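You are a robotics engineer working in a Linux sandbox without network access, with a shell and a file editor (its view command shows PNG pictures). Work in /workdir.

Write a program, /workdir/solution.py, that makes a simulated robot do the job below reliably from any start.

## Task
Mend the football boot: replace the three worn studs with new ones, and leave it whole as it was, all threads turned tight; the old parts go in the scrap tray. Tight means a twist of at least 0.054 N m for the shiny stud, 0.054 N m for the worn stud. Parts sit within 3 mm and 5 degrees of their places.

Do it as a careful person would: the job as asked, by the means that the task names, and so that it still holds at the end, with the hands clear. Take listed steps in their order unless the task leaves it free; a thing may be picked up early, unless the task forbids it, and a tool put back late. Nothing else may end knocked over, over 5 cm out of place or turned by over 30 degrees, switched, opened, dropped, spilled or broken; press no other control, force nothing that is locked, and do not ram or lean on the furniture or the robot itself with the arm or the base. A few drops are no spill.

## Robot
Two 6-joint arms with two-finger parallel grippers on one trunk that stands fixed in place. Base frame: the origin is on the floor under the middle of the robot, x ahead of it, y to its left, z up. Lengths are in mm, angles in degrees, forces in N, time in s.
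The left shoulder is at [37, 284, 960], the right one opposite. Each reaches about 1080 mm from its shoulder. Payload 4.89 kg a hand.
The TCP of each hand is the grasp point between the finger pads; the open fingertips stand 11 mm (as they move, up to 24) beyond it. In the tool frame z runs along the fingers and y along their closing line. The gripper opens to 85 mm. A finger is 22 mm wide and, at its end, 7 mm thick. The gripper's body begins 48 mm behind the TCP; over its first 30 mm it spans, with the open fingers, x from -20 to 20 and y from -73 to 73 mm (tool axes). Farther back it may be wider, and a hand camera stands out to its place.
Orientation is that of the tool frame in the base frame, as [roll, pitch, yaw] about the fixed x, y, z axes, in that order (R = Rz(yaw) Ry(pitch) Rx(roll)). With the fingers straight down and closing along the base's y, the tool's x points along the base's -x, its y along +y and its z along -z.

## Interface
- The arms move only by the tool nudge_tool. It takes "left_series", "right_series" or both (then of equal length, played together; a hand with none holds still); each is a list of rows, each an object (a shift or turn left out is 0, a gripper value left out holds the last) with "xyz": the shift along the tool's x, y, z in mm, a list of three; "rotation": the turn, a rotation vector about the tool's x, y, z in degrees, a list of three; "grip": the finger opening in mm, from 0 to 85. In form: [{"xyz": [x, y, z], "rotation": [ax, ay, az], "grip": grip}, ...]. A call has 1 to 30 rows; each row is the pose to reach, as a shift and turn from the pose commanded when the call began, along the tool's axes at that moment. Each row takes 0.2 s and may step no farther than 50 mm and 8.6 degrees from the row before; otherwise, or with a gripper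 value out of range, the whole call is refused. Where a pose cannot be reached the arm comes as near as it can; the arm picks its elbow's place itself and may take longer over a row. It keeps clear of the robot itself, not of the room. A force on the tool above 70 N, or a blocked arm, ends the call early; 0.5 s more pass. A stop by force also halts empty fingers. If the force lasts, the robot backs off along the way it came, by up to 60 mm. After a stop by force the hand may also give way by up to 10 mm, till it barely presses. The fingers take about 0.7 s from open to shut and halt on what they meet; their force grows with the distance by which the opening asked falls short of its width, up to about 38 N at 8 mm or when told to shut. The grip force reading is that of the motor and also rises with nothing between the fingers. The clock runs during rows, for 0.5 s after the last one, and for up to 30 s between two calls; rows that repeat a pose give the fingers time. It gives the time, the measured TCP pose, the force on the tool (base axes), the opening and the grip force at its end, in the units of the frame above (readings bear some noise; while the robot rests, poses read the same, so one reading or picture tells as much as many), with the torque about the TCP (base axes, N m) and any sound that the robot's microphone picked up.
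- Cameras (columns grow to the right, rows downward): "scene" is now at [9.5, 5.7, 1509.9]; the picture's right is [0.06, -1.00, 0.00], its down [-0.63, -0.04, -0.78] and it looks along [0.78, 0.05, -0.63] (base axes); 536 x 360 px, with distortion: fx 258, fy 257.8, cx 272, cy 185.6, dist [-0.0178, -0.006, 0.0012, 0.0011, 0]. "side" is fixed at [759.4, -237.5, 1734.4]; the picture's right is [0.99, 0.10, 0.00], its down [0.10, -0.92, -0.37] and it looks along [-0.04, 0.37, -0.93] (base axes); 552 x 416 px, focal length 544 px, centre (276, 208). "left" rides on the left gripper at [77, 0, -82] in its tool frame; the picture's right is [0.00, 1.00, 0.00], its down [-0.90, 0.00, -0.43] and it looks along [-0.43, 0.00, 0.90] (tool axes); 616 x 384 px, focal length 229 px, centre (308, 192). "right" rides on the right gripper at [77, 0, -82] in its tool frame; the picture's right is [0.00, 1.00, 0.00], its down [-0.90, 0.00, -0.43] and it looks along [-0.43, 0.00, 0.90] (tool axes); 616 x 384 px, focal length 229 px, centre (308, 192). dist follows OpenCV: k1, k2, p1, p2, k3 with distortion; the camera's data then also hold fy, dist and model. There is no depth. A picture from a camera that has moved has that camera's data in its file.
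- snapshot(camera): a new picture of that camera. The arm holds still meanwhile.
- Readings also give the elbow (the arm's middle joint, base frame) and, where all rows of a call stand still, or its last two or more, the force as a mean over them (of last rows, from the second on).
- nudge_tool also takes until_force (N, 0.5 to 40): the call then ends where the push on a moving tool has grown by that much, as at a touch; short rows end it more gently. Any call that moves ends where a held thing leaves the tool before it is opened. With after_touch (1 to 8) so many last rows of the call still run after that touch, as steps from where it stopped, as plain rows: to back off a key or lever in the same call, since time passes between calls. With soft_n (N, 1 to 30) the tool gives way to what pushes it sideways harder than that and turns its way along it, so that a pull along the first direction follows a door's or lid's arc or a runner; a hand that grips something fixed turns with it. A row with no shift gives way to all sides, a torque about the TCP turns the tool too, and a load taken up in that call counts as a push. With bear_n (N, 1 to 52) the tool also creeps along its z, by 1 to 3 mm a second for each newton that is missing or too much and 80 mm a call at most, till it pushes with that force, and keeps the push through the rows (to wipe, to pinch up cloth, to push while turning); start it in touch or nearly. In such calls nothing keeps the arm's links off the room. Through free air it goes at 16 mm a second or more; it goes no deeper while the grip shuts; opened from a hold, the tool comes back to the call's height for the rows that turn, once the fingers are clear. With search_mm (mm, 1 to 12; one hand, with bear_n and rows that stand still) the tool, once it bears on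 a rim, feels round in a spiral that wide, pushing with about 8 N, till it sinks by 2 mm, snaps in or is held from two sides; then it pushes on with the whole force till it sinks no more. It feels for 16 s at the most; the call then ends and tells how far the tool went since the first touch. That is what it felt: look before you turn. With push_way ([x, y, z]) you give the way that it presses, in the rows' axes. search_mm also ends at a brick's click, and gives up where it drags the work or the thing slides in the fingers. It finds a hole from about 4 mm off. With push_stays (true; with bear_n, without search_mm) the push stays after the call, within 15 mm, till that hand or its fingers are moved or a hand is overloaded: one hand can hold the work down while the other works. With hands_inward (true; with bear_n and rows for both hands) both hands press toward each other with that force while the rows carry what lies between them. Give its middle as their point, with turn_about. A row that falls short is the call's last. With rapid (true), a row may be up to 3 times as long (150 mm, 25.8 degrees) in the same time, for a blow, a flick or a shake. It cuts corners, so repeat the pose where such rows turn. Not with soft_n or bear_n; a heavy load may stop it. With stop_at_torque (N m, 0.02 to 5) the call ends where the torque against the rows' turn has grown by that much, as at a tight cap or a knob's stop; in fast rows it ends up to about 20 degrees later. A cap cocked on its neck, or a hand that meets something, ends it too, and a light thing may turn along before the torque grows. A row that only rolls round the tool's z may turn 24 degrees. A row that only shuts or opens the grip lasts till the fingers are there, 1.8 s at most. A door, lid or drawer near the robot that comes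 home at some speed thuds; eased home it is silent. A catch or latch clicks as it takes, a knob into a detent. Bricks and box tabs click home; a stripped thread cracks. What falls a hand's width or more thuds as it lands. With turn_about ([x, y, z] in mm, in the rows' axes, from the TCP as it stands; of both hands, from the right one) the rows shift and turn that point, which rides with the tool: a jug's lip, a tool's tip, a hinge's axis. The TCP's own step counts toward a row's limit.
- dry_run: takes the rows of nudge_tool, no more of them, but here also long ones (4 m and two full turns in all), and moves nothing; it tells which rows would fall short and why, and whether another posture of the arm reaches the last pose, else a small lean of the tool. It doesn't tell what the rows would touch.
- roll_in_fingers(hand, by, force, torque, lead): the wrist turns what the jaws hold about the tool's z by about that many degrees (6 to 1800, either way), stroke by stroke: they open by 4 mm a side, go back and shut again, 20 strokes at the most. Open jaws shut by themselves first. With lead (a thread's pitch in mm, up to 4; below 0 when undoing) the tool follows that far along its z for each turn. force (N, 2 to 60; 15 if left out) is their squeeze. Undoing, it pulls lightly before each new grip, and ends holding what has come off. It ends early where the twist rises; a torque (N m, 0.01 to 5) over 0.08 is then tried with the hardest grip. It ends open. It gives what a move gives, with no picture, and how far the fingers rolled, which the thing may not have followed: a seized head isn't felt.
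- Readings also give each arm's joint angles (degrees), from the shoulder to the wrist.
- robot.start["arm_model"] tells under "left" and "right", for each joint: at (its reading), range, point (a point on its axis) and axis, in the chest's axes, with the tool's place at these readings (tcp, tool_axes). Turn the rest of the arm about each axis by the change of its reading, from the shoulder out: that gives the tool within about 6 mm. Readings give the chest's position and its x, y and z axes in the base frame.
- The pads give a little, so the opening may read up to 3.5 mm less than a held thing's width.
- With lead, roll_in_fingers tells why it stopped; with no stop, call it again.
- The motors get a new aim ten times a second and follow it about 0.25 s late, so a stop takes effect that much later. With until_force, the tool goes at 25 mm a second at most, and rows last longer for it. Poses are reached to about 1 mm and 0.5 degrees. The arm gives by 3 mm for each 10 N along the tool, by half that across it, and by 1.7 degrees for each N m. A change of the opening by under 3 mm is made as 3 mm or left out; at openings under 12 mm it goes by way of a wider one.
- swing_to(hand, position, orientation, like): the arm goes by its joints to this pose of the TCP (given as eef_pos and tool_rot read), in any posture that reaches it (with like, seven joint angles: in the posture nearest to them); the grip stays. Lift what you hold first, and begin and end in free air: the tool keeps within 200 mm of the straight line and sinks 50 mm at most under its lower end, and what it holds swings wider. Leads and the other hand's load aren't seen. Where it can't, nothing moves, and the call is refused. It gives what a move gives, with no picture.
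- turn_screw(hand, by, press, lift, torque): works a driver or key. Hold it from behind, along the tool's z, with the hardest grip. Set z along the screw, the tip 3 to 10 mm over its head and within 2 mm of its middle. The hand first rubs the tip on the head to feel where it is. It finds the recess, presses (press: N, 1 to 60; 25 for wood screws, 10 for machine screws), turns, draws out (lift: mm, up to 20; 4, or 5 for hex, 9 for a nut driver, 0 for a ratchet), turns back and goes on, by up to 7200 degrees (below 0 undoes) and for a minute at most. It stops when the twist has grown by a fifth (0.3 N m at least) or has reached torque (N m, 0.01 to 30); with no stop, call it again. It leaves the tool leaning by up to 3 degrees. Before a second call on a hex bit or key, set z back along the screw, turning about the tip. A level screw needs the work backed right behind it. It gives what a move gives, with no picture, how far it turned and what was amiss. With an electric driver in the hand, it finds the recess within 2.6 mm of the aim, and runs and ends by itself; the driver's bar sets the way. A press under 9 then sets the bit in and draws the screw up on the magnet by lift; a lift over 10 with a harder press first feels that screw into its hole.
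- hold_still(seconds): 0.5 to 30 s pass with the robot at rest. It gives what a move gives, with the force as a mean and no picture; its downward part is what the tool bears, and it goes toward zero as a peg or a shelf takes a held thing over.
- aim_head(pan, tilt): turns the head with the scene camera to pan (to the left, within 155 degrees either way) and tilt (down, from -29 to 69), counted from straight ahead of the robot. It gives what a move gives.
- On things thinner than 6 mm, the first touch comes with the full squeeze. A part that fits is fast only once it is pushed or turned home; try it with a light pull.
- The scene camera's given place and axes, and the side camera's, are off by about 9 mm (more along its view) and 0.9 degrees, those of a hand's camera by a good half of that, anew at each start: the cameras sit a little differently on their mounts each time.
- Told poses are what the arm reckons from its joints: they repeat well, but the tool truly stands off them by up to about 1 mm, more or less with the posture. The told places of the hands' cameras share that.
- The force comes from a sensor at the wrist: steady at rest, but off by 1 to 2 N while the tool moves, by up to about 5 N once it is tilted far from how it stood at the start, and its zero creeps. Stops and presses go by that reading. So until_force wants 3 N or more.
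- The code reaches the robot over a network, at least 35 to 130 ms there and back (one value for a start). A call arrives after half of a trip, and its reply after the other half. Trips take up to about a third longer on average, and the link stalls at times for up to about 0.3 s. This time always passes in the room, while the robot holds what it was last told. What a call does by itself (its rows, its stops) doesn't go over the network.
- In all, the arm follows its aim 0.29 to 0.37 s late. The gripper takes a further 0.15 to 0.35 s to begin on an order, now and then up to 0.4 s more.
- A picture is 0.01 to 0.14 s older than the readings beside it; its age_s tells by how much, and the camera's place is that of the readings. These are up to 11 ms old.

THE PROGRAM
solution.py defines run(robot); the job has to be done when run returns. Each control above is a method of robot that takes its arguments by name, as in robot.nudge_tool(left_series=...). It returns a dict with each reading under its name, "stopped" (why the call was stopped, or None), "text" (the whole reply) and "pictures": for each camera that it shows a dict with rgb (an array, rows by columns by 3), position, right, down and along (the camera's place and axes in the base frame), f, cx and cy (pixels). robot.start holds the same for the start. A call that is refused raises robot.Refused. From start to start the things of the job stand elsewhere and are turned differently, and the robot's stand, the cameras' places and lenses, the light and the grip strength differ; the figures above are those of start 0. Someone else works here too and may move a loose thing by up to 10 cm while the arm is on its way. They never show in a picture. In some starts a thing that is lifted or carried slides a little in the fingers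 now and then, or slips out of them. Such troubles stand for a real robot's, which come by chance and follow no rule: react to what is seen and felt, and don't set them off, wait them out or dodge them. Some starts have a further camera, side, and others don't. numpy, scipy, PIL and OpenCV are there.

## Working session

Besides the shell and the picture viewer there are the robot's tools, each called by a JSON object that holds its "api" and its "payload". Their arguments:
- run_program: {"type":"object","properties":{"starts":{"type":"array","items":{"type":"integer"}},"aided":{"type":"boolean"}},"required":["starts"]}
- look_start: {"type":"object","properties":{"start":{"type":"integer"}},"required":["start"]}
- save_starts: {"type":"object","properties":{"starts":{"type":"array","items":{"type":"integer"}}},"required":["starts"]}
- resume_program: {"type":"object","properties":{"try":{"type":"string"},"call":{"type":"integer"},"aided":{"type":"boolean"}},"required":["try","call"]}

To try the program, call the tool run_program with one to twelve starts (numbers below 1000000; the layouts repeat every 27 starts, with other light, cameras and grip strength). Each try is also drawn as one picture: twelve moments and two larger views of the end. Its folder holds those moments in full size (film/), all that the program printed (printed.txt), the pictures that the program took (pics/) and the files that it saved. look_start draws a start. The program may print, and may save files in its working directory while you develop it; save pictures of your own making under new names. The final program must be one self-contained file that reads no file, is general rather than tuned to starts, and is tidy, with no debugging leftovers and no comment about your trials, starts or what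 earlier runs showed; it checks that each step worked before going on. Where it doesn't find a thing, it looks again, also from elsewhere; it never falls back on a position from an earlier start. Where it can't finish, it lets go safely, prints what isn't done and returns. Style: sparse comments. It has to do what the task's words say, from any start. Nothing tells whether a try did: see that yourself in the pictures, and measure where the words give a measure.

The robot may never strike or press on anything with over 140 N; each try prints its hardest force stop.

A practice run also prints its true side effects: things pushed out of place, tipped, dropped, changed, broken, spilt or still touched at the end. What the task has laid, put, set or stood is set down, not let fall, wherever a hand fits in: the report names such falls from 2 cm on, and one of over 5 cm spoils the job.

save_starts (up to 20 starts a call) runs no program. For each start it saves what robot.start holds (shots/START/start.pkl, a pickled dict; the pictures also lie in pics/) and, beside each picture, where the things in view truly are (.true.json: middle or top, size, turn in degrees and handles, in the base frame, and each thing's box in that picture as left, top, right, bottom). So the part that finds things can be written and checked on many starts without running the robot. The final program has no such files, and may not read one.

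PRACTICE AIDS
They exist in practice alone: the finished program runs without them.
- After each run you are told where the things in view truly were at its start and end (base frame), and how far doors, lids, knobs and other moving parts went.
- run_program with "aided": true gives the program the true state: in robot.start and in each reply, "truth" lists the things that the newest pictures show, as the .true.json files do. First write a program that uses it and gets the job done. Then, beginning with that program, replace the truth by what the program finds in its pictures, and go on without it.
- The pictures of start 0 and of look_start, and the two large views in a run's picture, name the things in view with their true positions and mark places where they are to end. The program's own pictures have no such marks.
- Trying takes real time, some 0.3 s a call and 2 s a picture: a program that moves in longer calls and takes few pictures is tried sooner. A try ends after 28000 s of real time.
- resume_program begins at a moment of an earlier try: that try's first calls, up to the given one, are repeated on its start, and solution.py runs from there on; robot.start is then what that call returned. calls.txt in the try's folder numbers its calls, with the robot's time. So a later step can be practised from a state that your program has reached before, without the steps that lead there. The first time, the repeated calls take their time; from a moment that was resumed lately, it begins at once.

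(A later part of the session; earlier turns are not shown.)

```bash
cd /workdir && cat src/c_calib.py dev/hook.py dev/lib.py dev/build.py dev/t_h.py dev/t_p.py dev/t_v.py; ls runs; ls runs/014_start0 runs/014_start2
```

```text
# ---------------------------------------------------------------- calibration

def features(view):
    grey = cv2.createCLAHE(2.0, (6, 4)).apply(cv2.cvtColor(view.rgb, cv2.COLOR_RGB2GRAY))
    spots, marks = cv2.SIFT_create(contrastThreshold=0.02, enable_precise_upscale=True).detectAndCompute(
        grey, view.open_area().astype(np.uint8))
    if len(spots) < 20:
        raise Trouble("a picture shows too little")
    return np.array([s.pt for s in spots]), np.sqrt(marks / marks.sum(1, keepdims=True))


def crossing(places, rays):
    """For pairs of rays: the angle by which they miss, how far off they meet, and the sine between them."""
    gap = places[1] - places[0]
    normal = np.cross(rays[0], rays[1])
    sine = np.maximum(np.linalg.norm(normal, axis=-1), 1e-6)
    far = [np.sum(np.cross(gap, rays[1 - k]) * normal, -1) / sine ** 2 for k in (0, 1)]
    miss = np.sum(gap * normal, -1) / sine / np.hypot(far[0], far[1])
    return miss, np.minimum(*far), sine


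def pad_shape(opening):
    """The edges of the finger pads that the hand's camera sees."""
    tip, pieces, seen = fingertip(opening), [], np.array([1.0, 0.0, 0.0])
    for side in (-1, 1):
        inner, outer = side * opening / 2, side * (opening / 2 + 6.5)
        pieces += segment((-7, inner, tip), (7, inner, tip), seen, seen, 8)
        pieces += segment((-11, inner, tip - 5), (-11, inner, tip - 35), seen, seen, 12)
        pieces += segment((11, outer, tip - 5), (11, outer, tip - 35), seen, seen, 10)
        for x, z in ((9.5, tip - 1.5), (11, tip - 37.5)):
            pieces += segment((x, inner + side, z), (x, outer - side, z), seen, seen, 6)
    return Shape(pieces)


def calibrate(arm, views):
    """Finds how the hand's camera sits: its turn from spots that the views share, its place from the fingers."""
    found, pairs = [features(v) for v in views], []
    for i, j in itertools.combinations(range(len(views)), 2):
        alike = found[i][1] @ found[j][1].T
        best = alike.argmax(1)
        apart = np.sqrt(np.maximum(2 - 2 * np.sort(alike, 1)[:, -2:], 1e-9))
        good = np.flatnonzero((apart[:, 1] < 0.85 * apart[:, 0]) & (alike.argmax(0)[best] == np.arange(len(best))))
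        pairs.append((views[i], views[j], found[i][0][good], found[j][0][best[good]]))

    def meet(lens):
        for v in views:
            v.aim(lens)
        parts = [crossing((a.place, b.place), (a.rays(pa), b.rays(pb))) for a, b, pa, pb in pairs if len(pa)]
        return [np.concatenate(column) for column in zip(*parts)]

    blend = copy.copy(views[0])
    blend.rgb, blend.maps = np.mean([v.rgb for v in views], 0), {}
    pads, (tcp, axes) = pad_shape(blend.opening), blend.tool
    lens, focal = np.zeros(6), blend.focal[0]
    shifts = grid(range(-15, 16, 2), range(-15, 16, 2), range(-27, 28, 3)) @ blend.told_axes.T
    blend.aim(lens)
    lens[:3] = blend.told_axes.T @ (tcp - pads.search([blend], tcp - shifts, axes, 2.0))
    for gate in (10.0, 3.0, 1.2, None):
        blend.aim(lens)
        seen = pads.fit([blend], tcp, axes, [1.2, 1.2, 1.2, 0, 0, 0]).place
        lens[:3] += blend.told_axes.T @ (tcp - seen)
        miss, far, sine = meet(lens)
        if gate:
            keep = (np.abs(miss) * focal < gate) & (far > 80) & (far < 900) & (sine > 0.1)
            if keep.sum() < 40:
                raise Trouble("the %s camera's pictures do not agree" % arm.side)
            lens[3:] = least_squares(lambda x: meet(np.r_[lens[:3], x])[0][keep] * focal, lens[3:],
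                                     loss="cauchy", f_scale=gate / 3).x
    arm.lens, arm.calibrated = lens, True


# ================= development hooks
import pickle, time, traceback, sys, io
np.set_printoptions(precision=2, suppress=True, linewidth=200, legacy="1.25")
class Spy:
    def __init__(s, robot): s.r=robot; s.start=robot.start; s.Refused=robot.Refused; s.last=robot.start; s.n=0; s.log=[]; s.truth=robot.start.get('truth')
    def __getattr__(s, name):
        f=getattr(s.r,name)
        def g(**k):
            s.n+=1
            o=f(**k)
            if name=='snapshot':
                c=k['camera']; s.truth=o.get('truth')
                s.log.append(dict(n=s.n,cam=c,pic={a:b for a,b in o['pictures'][c].items() if a!='rgb'},truth=s.truth,state={a:b for a,b in s.last.items() if a not in('pictures','truth','arm_model')}))
            else:
                s.last=o
                extra=[l for l in o['text'].split('\n') if any(w in l.lower() for w in('sound','heard','thud','crack','click','short'))]
                if extra: print('   [%d]'%s.n,' | '.join(extra)[:200])
            return o
        return g
class Pick(pickle.Pickler):
    def persistent_id(s,o):
        if isinstance(o,Spy): return 'robot'
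        if o is NEW: return 'NEW'
        if o is WORN: return 'WORN'
        if isinstance(o,type) and o.__name__ in globals() and globals()[o.__name__] is o: return 'class '+o.__name__
def unpick(fn,robot):
    u=pickle.Unpickler(open(fn,'rb')); u.persistent_load=lambda k: robot if k=='robot' else globals()[k.split()[-1]]
    return u.load()
def true_studs(job):
    return [t for t in job.robot.truth or [] if 'stud' in t['name'] and 'rack' not in t['name'] and 'centre' in t]
_next=Job.next_step
def _next_step(job):
    step=_next(job)
    name=getattr(getattr(step,'func',step),'__name__',None)
    print('== [%d] t=%s'%(job.robot.n,job.robot.last['time']),name,flush=True)
    if job.bench and SAVE:
        try:
            j=copy.copy(job); j.bench=copy.copy(job.bench); j.bench.blocks={k:v for k,v in job.bench.blocks.items() if 'clutter' in k}
            j.arms=[copy.copy(a) for a in job.arms]; j.arm=j.arms[job.arms.index(job.arm)] if job.arm else None
            for a in j.arms: a.overview=[]; a.reply=None
            f=io.BytesIO(); Pick(f).dump(j)
            import zlib; open('state_%d.z'%job.robot.n,'wb').write(zlib.compress(f.getvalue(),1))
        except Exception as e: print('nosave',e)
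    return step
Job.next_step=_next_step
_held=Job.look_at_held
def _look_at_held(job,*a):
    r=_held(job,*a); arm=job.arm
    for t in true_studs(job):
        if length(np.array(t['centre'])-arm.at)<45:
            h=arm.held; print('      true centre err (tool)',(h.at([0,0,7 if h.shape is NEW else 3.7])-(np.array(t['centre'])-arm.at)@arm.axes).round(1),'tilt',t['tilt'],'mine %.0f'%between((arm.axes@h.axes)[:,2],UP))
    return r
Job.look_at_held=_look_at_held
_choose=Job.choose_loose
def _choose_loose(job,shape):
    s=_choose(job,shape); T=true_studs(job)
    if T:
        t=min(T,key=lambda t:length(s.middle-t['centre'])); print('      true err',(s.at([0,0,7 if shape is NEW else 3.7])-t['centre']).round(1),'tilt',t['tilt'])
    return s
Job.choose_loose=_choose_loose
_run=run
def run(robot):
    robot=Spy(robot); t0=time.time()
    try:
        if RESUME:
            import zlib; open('/tmp/_state','wb').write(zlib.decompress(open(RESUME,'rb').read())); job=unpick('/tmp/_state',robot)
            for a in job.arms: a.read(robot.start)
            job.bench.enter(); job.work(); print(job.left_to_do())
        else: _run(robot)
    except Exception: traceback.print_exc(file=sys.stdout)
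    print('wall %.0f cpu %.0f sim %s'%(time.time()-t0,time.process_time(),robot.last['time']))
    pickle.dump(robot.log,open('log.pkl','wb'))
import sys, glob, pickle, time
sys.path.insert(0,'/workdir/dev')
import data
from mont import mont
for _f in sorted(glob.glob('/workdir/src/*.py')): exec(compile(open(_f).read(),_f,'exec'))
np.set_printoptions(precision=2,suppress=True,linewidth=170)
class FakeRobot:
    def __init__(s,st): s.start=st
def logged_views(L,st,side='right',arm=None):
    arm=arm or Arm(FakeRobot(st),side); out=[]
    for l in L:
        if l['cam']!=side: continue
        arm.read(l['state']); v=View(l['pic'],arm); v.truth=l['truth']; v.tag=l['tag']; out.append(v)
    return arm,out
def load(i,cal=True):
    L=data.log(i); st=data.start(i); arm,V=logged_views(L,st)
    if cal:
        arm.lens=pickle.load(open('/workdir/dev/lens.pkl','rb'))[i]
        for v in V: v.aim(arm.lens)
    return arm,V,data.things(L),st
def bench(i):
    arm,V,T,st=load(i)
    b=np.array([t for t in T if t['name']=='football boot'][0]['centre']); b[2]=870
    B=Bench(b+[20,-15,0]); B.find_sockets(V); B.find_plate(V)
    if B.find_box(V,'rack'): B.mat=B.boxes['rack'].place[2]
    B.find_box(V,'tray'); B.find_clutter(V); B.enter()
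    return arm,V,T,B,st
def overlay(v,th,size=22,z=6,centre=None,draw=True):
    c=v.pixels(th.at(th.shape.middle) if centre is None else centre); x0,y0=np.rint(c).astype(int)-size
    M=np.array([[z,0,-x0*z+(z-1)/2],[0,z,-y0*z+(z-1)/2]],float)
    im=cv2.warpAffine(np.ascontiguousarray(v.rgb[:,:,::-1]),M,(2*size*z,)*2,flags=cv2.INTER_CUBIC)
    if draw:
        s=th.shape; eye=(v.place-th.place)@th.axes
        a,b=(f@eye>np.sum(f*s.place,1) for f in (s.left,s.right)); sh=np.where(s.smooth,a^b,a|b)
        if s.hider: sh&=~s.hider(s.place,eye[None].astype(np.float32))[0]
        for p in v.pixels(th.at(s.place[sh])): cv2.circle(im,tuple(np.rint(M@[*p,1]).astype(int)),1,(0,255,0),-1)
    return im
def label(im,t): cv2.putText(im,t,(2,14),0,0.45,(0,255,255),1); return im
def save_bench(B,fn):
    d=dict(B.__dict__); d['boxes']={k:(b.place,b.axes) for k,b in B.boxes.items()}
    d['sockets']=[s.__dict__ for s in B.sockets]; d['loose']=[{**s.__dict__,'shape':s.shape is NEW} for s in B.loose]
    d['blocks']={k:v for k,v in B.blocks.items() if 'clutter' in k}
    pickle.dump(d,open(fn,'wb'))
def load_bench(fn):
    d=pickle.load(open(fn,'rb')); B=Bench.__new__(Bench); B.__dict__.update(d)
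    B.boxes={k:Thing(box_shape(B.SIZES[k]),*v) for k,v in d['boxes'].items()}
    def mk(c,x):
        o=c.__new__(c); o.__dict__.update(x); return o
    B.sockets=[mk(Socket,s) for s in d['sockets']]; B.loose=[mk(Thing,{**s,'shape':NEW if s['shape'] else WORN}) for s in d['loose']]
    B.enter(); return B
import re, os
def runlog(run):
    d='/workdir/runs/'+run; L=pickle.load(open(d+'/log.pkl','rb')); i=int(run.split('start')[1])
    st=data.start(i%27); arms={s:Arm(FakeRobot(st),s) for s in('left','right')}
    for l in open(d+'/printed.txt'):
        m=re.match(r'survey (\w+) \d+ \[(.*?)\]',l)
        if m: arms[m[1]].lens=np.array(m[2].split(),float)
    def view(l):
        a=arms[l['cam']]; a.read(l['state']); f=glob.glob(d+'/pics/%03d_%s.png'%(l['n'],l['cam']))[0]
        v=View({**l['pic'],'rgb':cv2.imread(f)[:,:,::-1].copy()},a); v.truth=l['truth']; v.n=l['n']; return v
    return L,view
def tstuds(l): return [t for t in l['truth'] or [] if 'stud' in t['name'] and 'rack' not in t['name'] and 'centre' in t]
import sys,glob
src=''.join(open(f).read() for f in sorted(glob.glob('/workdir/src/*.py')))
if sys.argv[1]=='final':
    src=''.join(l for l in src.splitlines(True) if not l.rstrip().endswith('#D'))
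else:
    src+='\nSAVE=True\nRESUME=%r\n'%(sys.argv[2] if len(sys.argv)>2 else None)+open('/workdir/dev/hook.py').read()
compile(src,'solution.py','exec')
open('/workdir/solution.py','w').write(src); print(len(src.splitlines()),'lines')
from lib import *
ims=[]
for run in sys.argv[1:]:
    L,view=runlog(run)
    for l in L:
        if l['cam']=='scene': continue
        s=l['state']; at=np.array(s[l['cam']+'_eef_pos']); w=s[l['cam']+'_width']
        near=[t for t in tstuds(l) if length(at-t['centre'])<40]
        if near and w<19 and near[0]['tilt']<12 and near[0]['name'][0]=='s':
            v=view(l); t=near[0]; th=Thing(NEW,np.array(t['centre'])-7*UP,turn(UP,bearing(v.tool[1][:,1])+(30 if w>17.2 else 0)))
            ims.append(label(overlay(v,th,36,4,draw=False),'%d t%d'%(l['n'],t['tilt']))); ims.append(overlay(v,th,36,4))
cv2.imwrite('/workdir/v/m.png',mont(ims,6))
from lib import *
for i in map(int,sys.argv[1:]):
    B=load_bench('benches/%d.pkl'%i); st=data.start(i); arms=[Arm(FakeRobot(st),s) for s in('left','right')]
    B.loose=[s for s in B.loose if length(s.middle-B.boxes['rack'].place)<130 and s.support!='plate']
    t=time.time(); out=[]; B.mat-=1
    for s in B.loose: s.level=min(s.level,s.at(NEW.hull)[:,2].min()) if s.support=="table" else s.level
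    for s in sorted(B.sockets,key=lambda s:s.place[0]):
        if s.state=='worn':
            B.enter(s)
            for a in arms:
                m,pl=Planner(B,a).strokes(s)
                out.append('%s:%s'%(a.side[0],'%d/%d'%(pl[0],between(pl[2][1][:,2],-UP)+.5) if pl else '-'))
            out.append('|')
    print(i,*out,'%.1fs'%(time.time()-t))
    for s in B.sockets:
        if s.state=='worn': s.state='empty'
    for stud in B.loose:
        out=[]; t=time.time()
        for a in arms[1:]:
            P=Planner(B,a); B.enter(stud)
            g=P.grasps(stud,True); e=P.grasps(stud,False)
            o=a.side[0]+' ex '+('%.1f l%d o%d'%(e[0][0],between(e[0][2][:,2],-UP),e[0][3]) if e else '-')
            if g:
                held=stud.seen_from(*g[0][1:3]); o+=' st %.1f th%d cam%+d'%(g[0][0],between(g[0][2][:,2],-stud.axes[:,2]),np.sign(held.axes[0,2]))
                for s in sorted(B.sockets,key=lambda s:s.place[0]):
                    if s.state=='empty':
                        B.enter(s); r=P.insertion(held,s); o+=' %.1f/%d'%(r[0],r[2]) if r else ' -'
            out.append(o.ljust(62))
        print('   ',np.round(stud.middle).astype(int),'t%3d'%between(stud.axes[:,2],UP),*out,'%.1fs'%(time.time()-t),flush=True)
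from lib import *
for i in map(int,sys.argv[1:]):
    B=load_bench('benches/%d.pkl'%i); st=data.start(i); a=Arm(FakeRobot(st),'right'); B.mat-=1
    B.loose=[s for s in B.loose if length(s.middle-B.boxes['rack'].place)<130 and s.support!='plate']
    for s in B.sockets:
        if s.state=='worn': s.state='empty'
    B.enter(); P=Planner(B,a); t=time.time(); fp=P.free_places(); c,ax=B.boot_frame()
    print(i,len(fp),'%.1fs'%(time.time()-t),[(round(m,1),((s-c)@ax)[:2].round(),round(bearing(w))) for m,s,w in fp[:4]])
    spot=fp[0][1]
    for way in range(0,360,20):
        axes=turn(UP,way)@turn([0,1,0],90)
        stud=Thing(NEW,spot+8*UP-axes@NEW.middle,axes); stud.middle=spot+8*UP; stud.level=B.mat; stud.support='table'; stud.tries=0
        B.enter(); g=P.grasps(stud,True); o='   %3d '%way
        for cam in (-1,1):
            gg=[x for x in g if np.sign(stud.seen_from(*x[1:3]).axes[0,2])==cam]
            oo=''
            if gg:
                held=stud.seen_from(*gg[0][1:3]); oo=' st %.1f th%d cam%+d'%(gg[0][0],between(gg[0][2][:,2],-stud.axes[:,2]),cam)
                for s in sorted(B.sockets,key=lambda s:s.place[0]):
                    if s.state=='empty':
                        B.enter(s); r=P.insertion(held,s); oo+=' %.1f/%d'%(r[0],r[2]) if r else ' -'
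            o+=oo.ljust(50)
        print(o)
003_start0
004_start0
005_start0
006_start0
007_start0
007_start1
007_start10
007_start11
007_start2
007_start3
007_start4
007_start5
007_start6
007_start7
007_start8
007_start9
008_start12
008_start13
008_start14
008_start15
008_start16
008_start17
008_start18
008_start19
009_start20
009_start21
009_start22
009_start23
009_start24
009_start25
009_start26
010_start0
011_start0
012_start0
013_start0
014_start0
014_start2
runs/014_start0:
calls.txt
film
film.png
log.pkl
pics
printed.txt
solution.py
state_1.z
state_1143.z
state_1168.z
state_1300.z
state_1329.z
state_146.z
state_1548.z
state_1573.z
state_1666.z
state_1691.z
state_1734.z
state_1822.z
state_1845.z
state_1939.z
state_1969.z
state_2062.z
state_2091.z
state_210.z
state_2184.z
state_2213.z
state_2306.z
state_2335.z
state_2490.z
state_2519.z
state_2612.z
state_2641.z
state_2734.z
state_274.z
state_32.z
state_350.z
state_384.z
state_492.z
state_515.z
state_552.z
state_643.z
state_665.z
state_692.z
state_717.z
state_753.z
state_758.z
state_783.z
state_862.z
state_881.z
state_905.z
state_930.z
state_957.z
state_982.z

runs/014_start2:
calls.txt
film
film.png
log.pkl
pics
printed.txt
solution.py
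state_1.z
state_1009.z
state_1034.z
state_1304.z
state_1338.z
state_1435.z
state_146.z
state_1460.z
state_1485.z
state_1512.z
state_1538.z
state_1564.z
state_1586.z
state_210.z
state_279.z
state_304.z
state_32.z
state_373.z
state_398.z
state_434.z
state_532.z
state_561.z
state_586.z
state_621.z
state_753.z
state_762.z
state_791.z
state_810.z
state_860.z
state_865.z
state_890.z
```

```bash
cd /workdir && cut -c1-220 runs/014_start2/printed.txt | head -330
```

```text
== [0] t=0.0 glance
== [1] t=0.0 <lambda>
survey left 14 [-4.6 -7.5 -1.5  0.1  0.2 -0.4] boss 902.7 mat 743.4 {'plate': array([796.,  15.]), 'rack': array([ 818., -106.]), 'tray': array([818., 152.])} [('w', 716.4, -5.8), ('w', 890.7, -13.5), ('w', 831.1, 43.7),
== [32] t=48.4 take_out
   track 4 1.04 [-0.1  0.1] 0.0
strokes left [890.6 -13.4 902.7] sweep 124 lean 26 t 53.4
   grip 2160 w16.0 e-0.6 F[ 2.2 -2.2 -1.3]
   grip 2160 w16.0 e0.0 F[ 0.   0.6 -1.2]
   pull 2.8
   pull 2.8
   pull 3.1
   pull 0.3
out at -68
set down True -1.0 [821.3 154.4 780.4]
== [146] t=322.9 take_out
   track 4 0.96 [ 0.4 -1. ] -0.2
strokes left [831.4  42.8 902.7] sweep 340 lean 0 t 330.7
   grip 2160 w16.0 e0.3 F[1.8 1.9 0.3]
   grip 2160 w16.0 e-0.2 F[ 1.   0.9 -0.9]
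   pull 5.5
   pull 0.5
out at -242
set down True -0.9 [791.  155.2 778.2]
== [210] t=466.7 take_out
   track 2 1.06 [0.1 0.6] 0.6
strokes left [716.6  -5.7 902.7] sweep 336 lean 0 t 471.9
   grip 2160 w16.0 e-0.6 F[-0.5 -1.3 -0.1]
   grip 2160 w16.0 e0.2 F[-2.   0.  -0.5]
   pull 8.6
   pull 0.8
out at -235
set down True 16.1 [792.2 154.8 795.5]
Trouble: something is in the way where a stud was to be laid
set down True -1.8 [666.4 152.9 767.5]
== [279] t=618.1 <lambda>
   track 3 0.88 [-0.2 -0.7] -0.4
survey left 12 [-4.6 -7.5 -1.5  0.1  0.2 -0.4] boss 902.7 mat 743.4 {'plate': array([796.,  15.]), 'rack': array([ 818., -106.]), 'tray': array([820., 153.])} [('e', 716.2, -6.1), ('e', 891.1, -13.4), ('e', 830.8, 44.3),
== [304] t=653.3 supply
   track 3 0.59 [-1.   0.3] -0.2
survey right 14 [ 1.6 -4.1  6.1  0.2 -0.1  0.2] boss 902.7 mat 743.4 {'plate': array([795.,  15.]), 'rack': array([ 818., -105.]), 'tray': array([816., 155.])} [('e', 715.1, -5.3), ('e', 890.1, -13.4), ('e', 830.0, 44.6)
   loose new table [886.5 -56.1 750.5] t115 0.91; new rack [ 862.1 -104.8  769.3] t0 0.79; new rack [ 771.9 -105.5  770. ] t0 0.62; new plate [748.3  -9.2 765.8] t96 0.55;
   loose new rack [ 772.  -105.4  770.5] t0 0.62;
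      true err [-1.  -0.4  1.6] tilt 0
pick [ 772.  -105.4  770.5] merit 10.0 lean 16 open 25 short -2.1 False [-0.3 -0.8  2.4]
Trouble: too little of the boot is in view
set down True -1.8 [669.3 -79.3 767.9]
== [373] t=796.6 <lambda>
   track 3 0.62 [ 0.  -0.7] -0.1
survey right 12 [ 1.6 -4.1  6.1  0.2 -0.1  0.2] boss 902.7 mat 743.4 {'plate': array([795.,  15.]), 'rack': array([ 818., -105.]), 'tray': array([814., 154.])} [('e', 715.1, -5.9), ('e', 890.0, -14.2), ('e', 830.1, 43.9)
== [398] t=836.6 supply
   loose new table [683.9 -91.6 752.4] t38 0.90;
      true err [-0.5  0.4 -0.3] tilt 40
pick [683.9 -91.6 752.4] merit 12.1 lean 28 open 29 short -1.6 False [-0.8 -0.2  0.5]
   track 2 0.82 [2.  0.3] 1.4
   held 1.03 w18.4 [-5.6 -0.2 25.9] [-0.19  0.04 -0.98] moved [-0.5 -0.6  1.7] 3
      true centre err (tool) [-0.8  0.1  1.7] tilt 35 mine 36
   held 0.88 w18.4 [-6.9 -0.3 26.8] [-0.15  0.06 -0.99] moved [-1.3 -0.1  1. ] 3
      true centre err (tool) [-1.6  0.1  2.5] tilt 2 mine 3
insert (0, 0) True [ 0.7  0.5 -2.6] sweep 60 lean 9 [-1.6  2.4  0.7]
   pull 3.6
== [434] t=912.6 drive_home
   track 3 0.82 [-1.  -0.3] -1.4
   stud in: 1.06 [-0.2  0.4 -1.1] flat 3
strokes right [890.8 -13.8 902.7] sweep 124 lean 20 t 918.7
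   grip 60 w16.0 e-0.6 F[-1.3 -2.5  0.5]
   grip 60 w16.0 e-0.0 F[-1.2 -1.1  0.6]
   pull 5.6
   twist 2159 0.065 w16.0 [-1.5 -0.9  0.5]
   twist 2160 0.149 w16.4 [-0.9 -1.   0.5]
tight at 2160
== [532] t=1151.5 supply
   loose new table [880.4 -57.8 749.8] t90 0.99; new rack [ 861.6 -104.8  770.3] t0 0.64;
      true err [-1.4  0.2  1.4] tilt 0
pick [ 861.6 -104.8  770.3] merit 10.8 lean 8 open 25 short -1.9 False [-0.1 -0.2  0.9]
   track 3 0.86 [-0.1 -0.5] -0.0
   held 0.78 w16.0 [ 9.6 -0.4 26.7] [-0.06  0.08 -1.  ] moved [ 0.8 -0.3  0.7] 6
      true centre err (tool) [ 0.5  0.5 -0.3] tilt 36 mine 40
   held 0.85 w16.0 [ 9.8 -0.2 28.1] [-0.04  0.04 -1.  ] moved [0.2 0.2 1.4] 2
      true centre err (tool) [ 0.1 -0.6  1.1] tilt 6 mine 2
Trouble: a new stud sits badly in the fingers
set down True -3.0 [685.5 -82.5 771.9]
== [561] t=1219.7 <lambda>
   track 4 0.90 [-0.   0.4] -0.1
survey right 12 [ 1.6 -4.1  6.1  0.2 -0.1  0.2] boss 902.7 mat 743.4 {'plate': array([796.,  15.]), 'rack': array([ 818., -105.]), 'tray': array([818., 152.])} [('e', 715.9, -5.7), ('s', 891.1, -14.7), ('e', 830.9, 43.8)
== [586] t=1258.2 supply
   loose new table [693.1 -87.3 752.4] t38 0.81;
      true err [-0.4  0.6 -0.3] tilt 40
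pick [693.1 -87.3 752.4] merit 12.2 lean 32 open 29 short -1.6 False [-1.  -0.4  0.8]
   track 3 0.89 [ 0.  -0.1] 0.2
   held 1.02 w18.4 [-6.1  0.2 26.2] [-0.13 -0.04 -0.99] moved [-0.2 -0.3  2.2] 3
      true centre err (tool) [-1.3  0.2  2. ] tilt 36 mine 35
   held 0.87 w18.4 [-6.2 -0.4 26.4] [-0.14  0.08 -0.99] moved [-0.1 -0.6  0.2] 7
      true centre err (tool) [-1.3  0.6  3.1] tilt 2 mine 7
insert (0, 0) True [ 0.6 -0.4 -1.9] sweep 80 lean 10 [ 0.4 -1.   0.9]
   pull 3.0
== [621] t=1326.8 drive_home
   track 4 0.88 [ 0.7 -1. ] -0.4
   stud in: 1.18 [ 0.1 -0.9 -0. ] flat 6
strokes left [831.7  41.8 902.7] sweep 340 lean 0 t 1337.7
   grip 80 w16.0 e0.8 F[-1.   3.1 -0.8]
   grip 80 w16.0 e0.0 F[-0.1  0.8  0.2]
   pull 5.5
   twist 2230 -0.030 w16.0 [-1.2  1.4 -0.3]
   twist 2232 -0.065 w16.0 [-0.6  1.6 -1.7]
   twist 2234 -0.075 w16.0 [-0.8  1.9 -1.2]
   twist 2235 -0.060 w16.0 [-1.   1.4 -1.1]
   twist 2236 -0.065 w16.0 [-0.2  1.7 -0.7]
   twist 2237 -0.030 w16.0 [-1.   1.7  0.2]
   twist 2238 -0.075 w16.0 [-0.5  1.4 -0.4]
   twist 2239 -0.065 w16.0 [-0.3  1.5 -0.6]
   twist 2240 -0.065 w16.0 [-0.9  1.5 -1.3]
   twist 2241 -0.065 w16.0 [-0.9  1.3 -0.1]
   twist 2242 -0.025 w16.0 [0.3 1.6 0.1]
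   twist 2242 0.010 w16.0 [-0.7  1.  -0.7]
   twist 2242 0.046 w16.0 [-0.7  1.5 -0.6]
   twist 2245 0.205 w16.4 [-0.5  2.3 -0.8]
tight at 2245
== [753] t=1555.5 supply
   loose new table [880.5 -57.4 749.4] t90 0.97;
      true err [-1.1  0.3  0.4] tilt 90
Trouble: the fingers find no room beside a stud
== [762] t=1580.9 <lambda>
   track 5 0.79 [-0.7  1.4] 0.5
survey right 14 [ 1.6 -4.1  6.1  0.2 -0.1  0.2] boss 902.7 mat 743.4 {'plate': array([795.,  15.]), 'rack': array([ 817., -105.]), 'tray': array([818., 154.])} [('e', 715.9, -5.8), ('s', 891.1, -14.1), ('s', 830.8, 44.1)
== [791] t=1619.4 supply
   loose new table [880.7 -57.6 749.6] t90 1.07;
      true err [-0.9  0.1  0.6] tilt 90
pick [880.7 -57.6 749.6] merit 6.7 lean 18 open 33 short -1.8 False [ 0.3 -0.8  1.6]
   held 1.02 w22.4 [-9.9  4.2 24.8] [ 0.79 -0.59 -0.2 ] moved [-1.3 -0.6  0.9] 4
      true centre err (tool) [-0.9 -0.3  1.5] tilt 93 mine 92
set down False -5.7 [675.3 -84.8 769.1]
== [810] t=1673.8 supply
   loose new table [684.4 -94.9 748.3] t95 0.98;
      true err [-0.   0.4 -0.6] tilt 90
pick [684.4 -94.9 748.3] merit 4.0 lean 60 open 29 short -2.2 False [-0.7 -1.3  1.6]
   track 4 0.82 [-1.2 -1.1] -0.1
   held 0.98 w18.4 [-5.1 -0.2 29.6] [-0.46  0.04 -0.89] moved [-1.9 -0.6  1.9] 8
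      true centre err (tool) [-2.2 -0.1  2.9] tilt 46 mine 46
   held 0.87 w18.4 [-5.8 -0.  28.4] [-0.31 -0.   -0.95] moved [-0.8  0.2 -1.2] 10
      true centre err (tool) [-1.5 -0.5  0.7] tilt 4 mine 10
insert (0, 0) True [0.4 0.5 1.1] sweep 80 lean 18 [ 1.5 -0.8  1.9]
   pull 0.1
insert (3, 0) True [-0.3 -0.9  0.7] sweep 80 lean 18 [ 1.1 -1.2  1.6]
   pull 0.2
insert (-3, 0) True [-0.1  0.3 -0. ] sweep 80 lean 18 [ 0.6 -1.   1.6]
   pull 3.0
== [860] t=1778.3 drive_home
   track 4 0.80 [-0.5  0. ] -0.0
   stud in: 0.35 [-2.1 -0.7 -0.6] flat 1
Trouble: a new stud did not stay in its socket
== [865] t=1784.4 <lambda>
   track 5 0.78 [1.3 0.8] -0.2
survey right 12 [ 1.6 -4.1  6.1  0.2 -0.1  0.2] boss 902.7 mat 743.4 {'plate': array([795.,  15.]), 'rack': array([ 818., -105.]), 'tray': array([816., 154.])} [('e', 715.5, -5.9), ('s', 890.6, -14.9), ('s', 830.6, 43.5)
== [890] t=1820.9 supply
   loose new plate [748.1 -10.  769.6] t64 0.49; new plate [691.8  63.1 766.5] t110 0.44;
   loose
   loose
   loose new plate [738.5  -7.7 765.2] t90 0.43;
   loose
   loose
   loose
   loose
   loose worn table [683.5 150.4 751.1] t37 1.08; worn tray [790.  154.8 757.9] t0 0.77;
   loose worn tray [790.6 155.7 756.7] t0 1.05; worn tray [819.5 151.9 755.3] t34 0.97; worn table [683.3 150.6 750.9] t38 0.88; new plate [715.9  39.9 768.7] t115 0.47;
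   loose
   loose worn rack [ 750.9 -123.   772.7] t97 0.52; new plate [693.9  60.8 766.1] t109 0.45;
   loose new plate [709.7  14.1 769.4] t124 0.45; new plate [693.    4.8 766.3] t97 0.43;
Trouble: no stud is where it was seen
== [1009] t=2119.3 <lambda>
   track 5 0.85 [ 0.7 -1.1] 0.0
survey left 12 [-4.6 -7.5 -1.5  0.1  0.2 -0.4] boss 902.7 mat 743.4 {'plate': array([796.,  13.]), 'rack': array([ 818., -106.]), 'tray': array([819., 154.])} [('e', 716.2, -7.0), ('s', 891.4, -16.0), ('s', 831.3, 42.4),
== [1034] t=2155.1 supply
   loose
   loose worn rack [ 750.7 -123.   772.8] t96 0.55; new plate [692.6  61.3 767.5] t110 0.47;
   loose
   loose
   loose
   loose
   loose new plate [743.1  -9.2 764.8] t90 0.45;
   loose worn table [683.7 150.3 750.9] t37 1.08; worn tray [789.9 154.7 757.8] t0 0.80; new plate [686.  -18.8 769.5] t122 0.61;
   loose new plate [737.7  -8.1 765.3] t90 0.56;
   loose
   loose new plate [749.8  -9.5 766.5] t96 0.51;
   loose new plate [751.4  -9.9 768.2] t73 0.53;
   loose new plate [744.5  -8.8 765.2] t90 0.42;
   loose worn table [683.5 150.4 751. ] t37 1.08; worn tray [790.1 154.9 757.6] t0 0.80; new plate [686.3 -19.3 769.2] t125 0.62;
   loose new plate [737.8  -8.4 765.5] t90 0.57;
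   loose
   loose new plate [750.   -9.2 766. ] t96 0.53;
   loose new plate [748.9  -8.2 765.3] t90 0.53;
   loose
   loose worn table [683.5 150.2 751.2] t35 1.07; worn tray [789.7 154.8 758.1] t0 0.80;
   loose worn tray [790.6 155.6 756.8] t0 1.03; worn tray [819.7 152.  755.7] t41 0.97; worn table [683.2 150.8 751.2] t38 0.79;
   loose
   loose
   loose new boot [725.3  10.6 904.8] t95 0.80;
   loose new boot [725.9  10.  904.9] t95 0.92;
      true err [ 1.5 -1.6  1. ] tilt 90
pick [725.9  10.  904.9] merit 8.9 lean 14 open 33 short -2.3 False [-2.2  1.5 -1.1]
   held 1.03 w24.0 [ 4.4  7.2 21. ] [ 0.35 -0.94  0.03] moved [-0.7  0.5  1. ] 5
      true centre err (tool) [-2.3  1.1  0.4] tilt 90 mine 90
set down True -2.1 [697.5 -93.4 771.4]
== [1304] t=2814.0 supply
   loose new table [691.4 -82.9 749.5] t90 0.81;
      true err [-0.7  0.3  0.5] tilt 90
pick [691.4 -82.9 749.5] merit 5.2 lean 52 open 29 short -2.2 False [-1.2 -0.7  1.8]
   track 2 0.83 [-1.5  0.6] -0.2
   held 1.01 w18.4 [ 1.5 -0.3 28. ] [ 0.61  0.06 -0.79] moved [ 0.8 -0.2  1.1] 3
      true centre err (tool) [ 0.9 -0.1  0.3] tilt 55 mine 52
   held 1.25 w18.4 [ 0.3  0.  27.9] [ 0.66  0.   -0.75] moved [-1.2  0.3 -0. ] 5
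      true centre err (tool) [0.2 0.2 0.4] tilt 4 mine 5
insert (0, 0) True [0.4 1.1 0.2] sweep 80 lean 42 [3.6 2.  3.2]
   pull 3.6
== [1338] t=2877.3 drive_home
   track 3 0.70 [0.3 0.9] 0.3
   stud in: 1.18 [ 1.1  0.3 -1.2] flat 1
strokes right [716.1  -5.2 902.7] sweep 340 lean 0 t 2881.8
   grip 80 w16.0 e-0.5 F[-0.1  0.1  1.4]
   grip 80 w16.0 e0.1 F[-0.9 -0.3  1.3]
   pull 5.7
   twist 2152 -0.060 w16.0 [ 0.4 -0.5  0.9]
   twist 2156 -0.060 w16.0 [ 0.5 -0.4  0.9]
   twist 2157 -0.050 w16.0 [ 0.9 -0.7  0.8]
   twist 2158 -0.085 w16.0 [0.9 0.1 1.2]
   twist 2160 -0.065 w16.0 [0.3 0.2 1.4]
   twist 2160 -0.055 w16.0 [ 0.1 -0.5  1. ]
   twist 2161 -0.020 w16.0 [ 0.9 -0.7  0.7]
   twist 2162 0.045 w16.0 [ 0.2 -0.3  0.8]
   twist 2165 0.195 w16.4 [-0.2 -1.2  0.5]
tight at 2165
== [1435] t=3052.7 clear_away
   loose worn table [683.8 150.2 751.2] t39 1.11;
      true err [ 0.6 -0.4  1.1] tilt 40
pick [683.8 150.2 751.2] merit 13.4 lean 0 open 29 short -2.3 False [-2.7  1.3  0.2]
   held 0.93 w18.0 [-6.   3.6 21.3] [ 0.05 -0.66 -0.75] moved [-1.4  0.4  0.9] 4
      true centre err (tool) [-1.8  0.4 -0.2] tilt 41 mine 42
Trouble: the hand does not get into the tray
set down True -2.1 [697.4 122.5 768.4]
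== [1460] t=3107.9 <lambda>
   track 6 0.84 [ 1.1 -1.5] -0.2
survey left 12 [-4.6 -7.5 -1.5  0.1  0.2 -0.4] boss 902.7 mat 743.4 {'plate': array([796.,  14.]), 'rack': array([ 818., -106.]), 'tray': array([820., 154.])} [('s', 717.2, -6.7), ('s', 891.2, -15.8), ('s', 831.3, 42.7),
== [1485] t=3144.3 clear_away
   loose worn table [695.4 115.7 750.8] t38 1.09;
      true err [-0.1 -1.   0.7] tilt 40
pick [695.4 115.7 750.8] merit 13.4 lean 0 open 29 short -1.9 False [-2.1  1.7  0.9]
   held 1.11 w18.0 [ 2.7 -3.8 19.9] [-0.03  0.71 -0.71] moved [-1.5 -0.2 -0.8] 6
      true centre err (tool) [-1.5 -0.7 -0.2] tilt 41 mine 45
Trouble: the hand does not get into the tray
set down True -1.5 [681.1 155.  767.6]
== [1512] t=3204.4 <lambda>
   track 6 0.79 [-0.3  0.7] 0.3
survey left 12 [-4.6 -7.5 -1.5  0.1  0.2 -0.4] boss 902.7 mat 743.4 {'plate': array([796.,  14.]), 'rack': array([ 818., -106.]), 'tray': array([820., 154.])} [('s', 717.0, -6.5), ('s', 891.0, -14.8), ('s', 830.9, 43.5),
== [1538] t=3246.5 clear_away
   loose worn table [681.6 151.4 750.8] t38 1.03;
      true err [-0.6 -1.3  0.7] tilt 40
pick [681.6 151.4 750.8] merit 13.4 lean 0 open 29 short -2.2 True [-2.9  2.1 -0.2]
   held 0.92 w18.0 [-2.1  3.1 21.4] [ 0.07 -0.61 -0.79] moved [-1.4  0.2  0.7] 5
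      true centre err (tool) [-2.6 -0.   0.5] tilt 41 mine 37
set down True -1.4 [844.3 154.5 773. ]
== [1564] t=3298.0 inspect
   track 3 0.89 [-0.5  0.8] -0.8
   stud in: 1.05 [ 0.5  0.2 -1. ] flat 5
   track 4 0.84 [0.8 1.9] 0.8
   stud in: 1.15 [-0.5  0.4 -0.8] flat 5
   track 6 0.86 [ 0.  -0.3] -0.0
   stud in: 1.20 [ 0.2 -0.4 -0.9] flat 3
   loose worn tray [790.4 155.7 756.9] t0 1.07; worn tray [819.3 152.  755.6] t41 1.00; worn tray [840.  153.6 755.1] t37 0.96;
== [1586] t=3328.5 None
The boot is mended.
wall 3939 cpu 540 sim 3336.1
```

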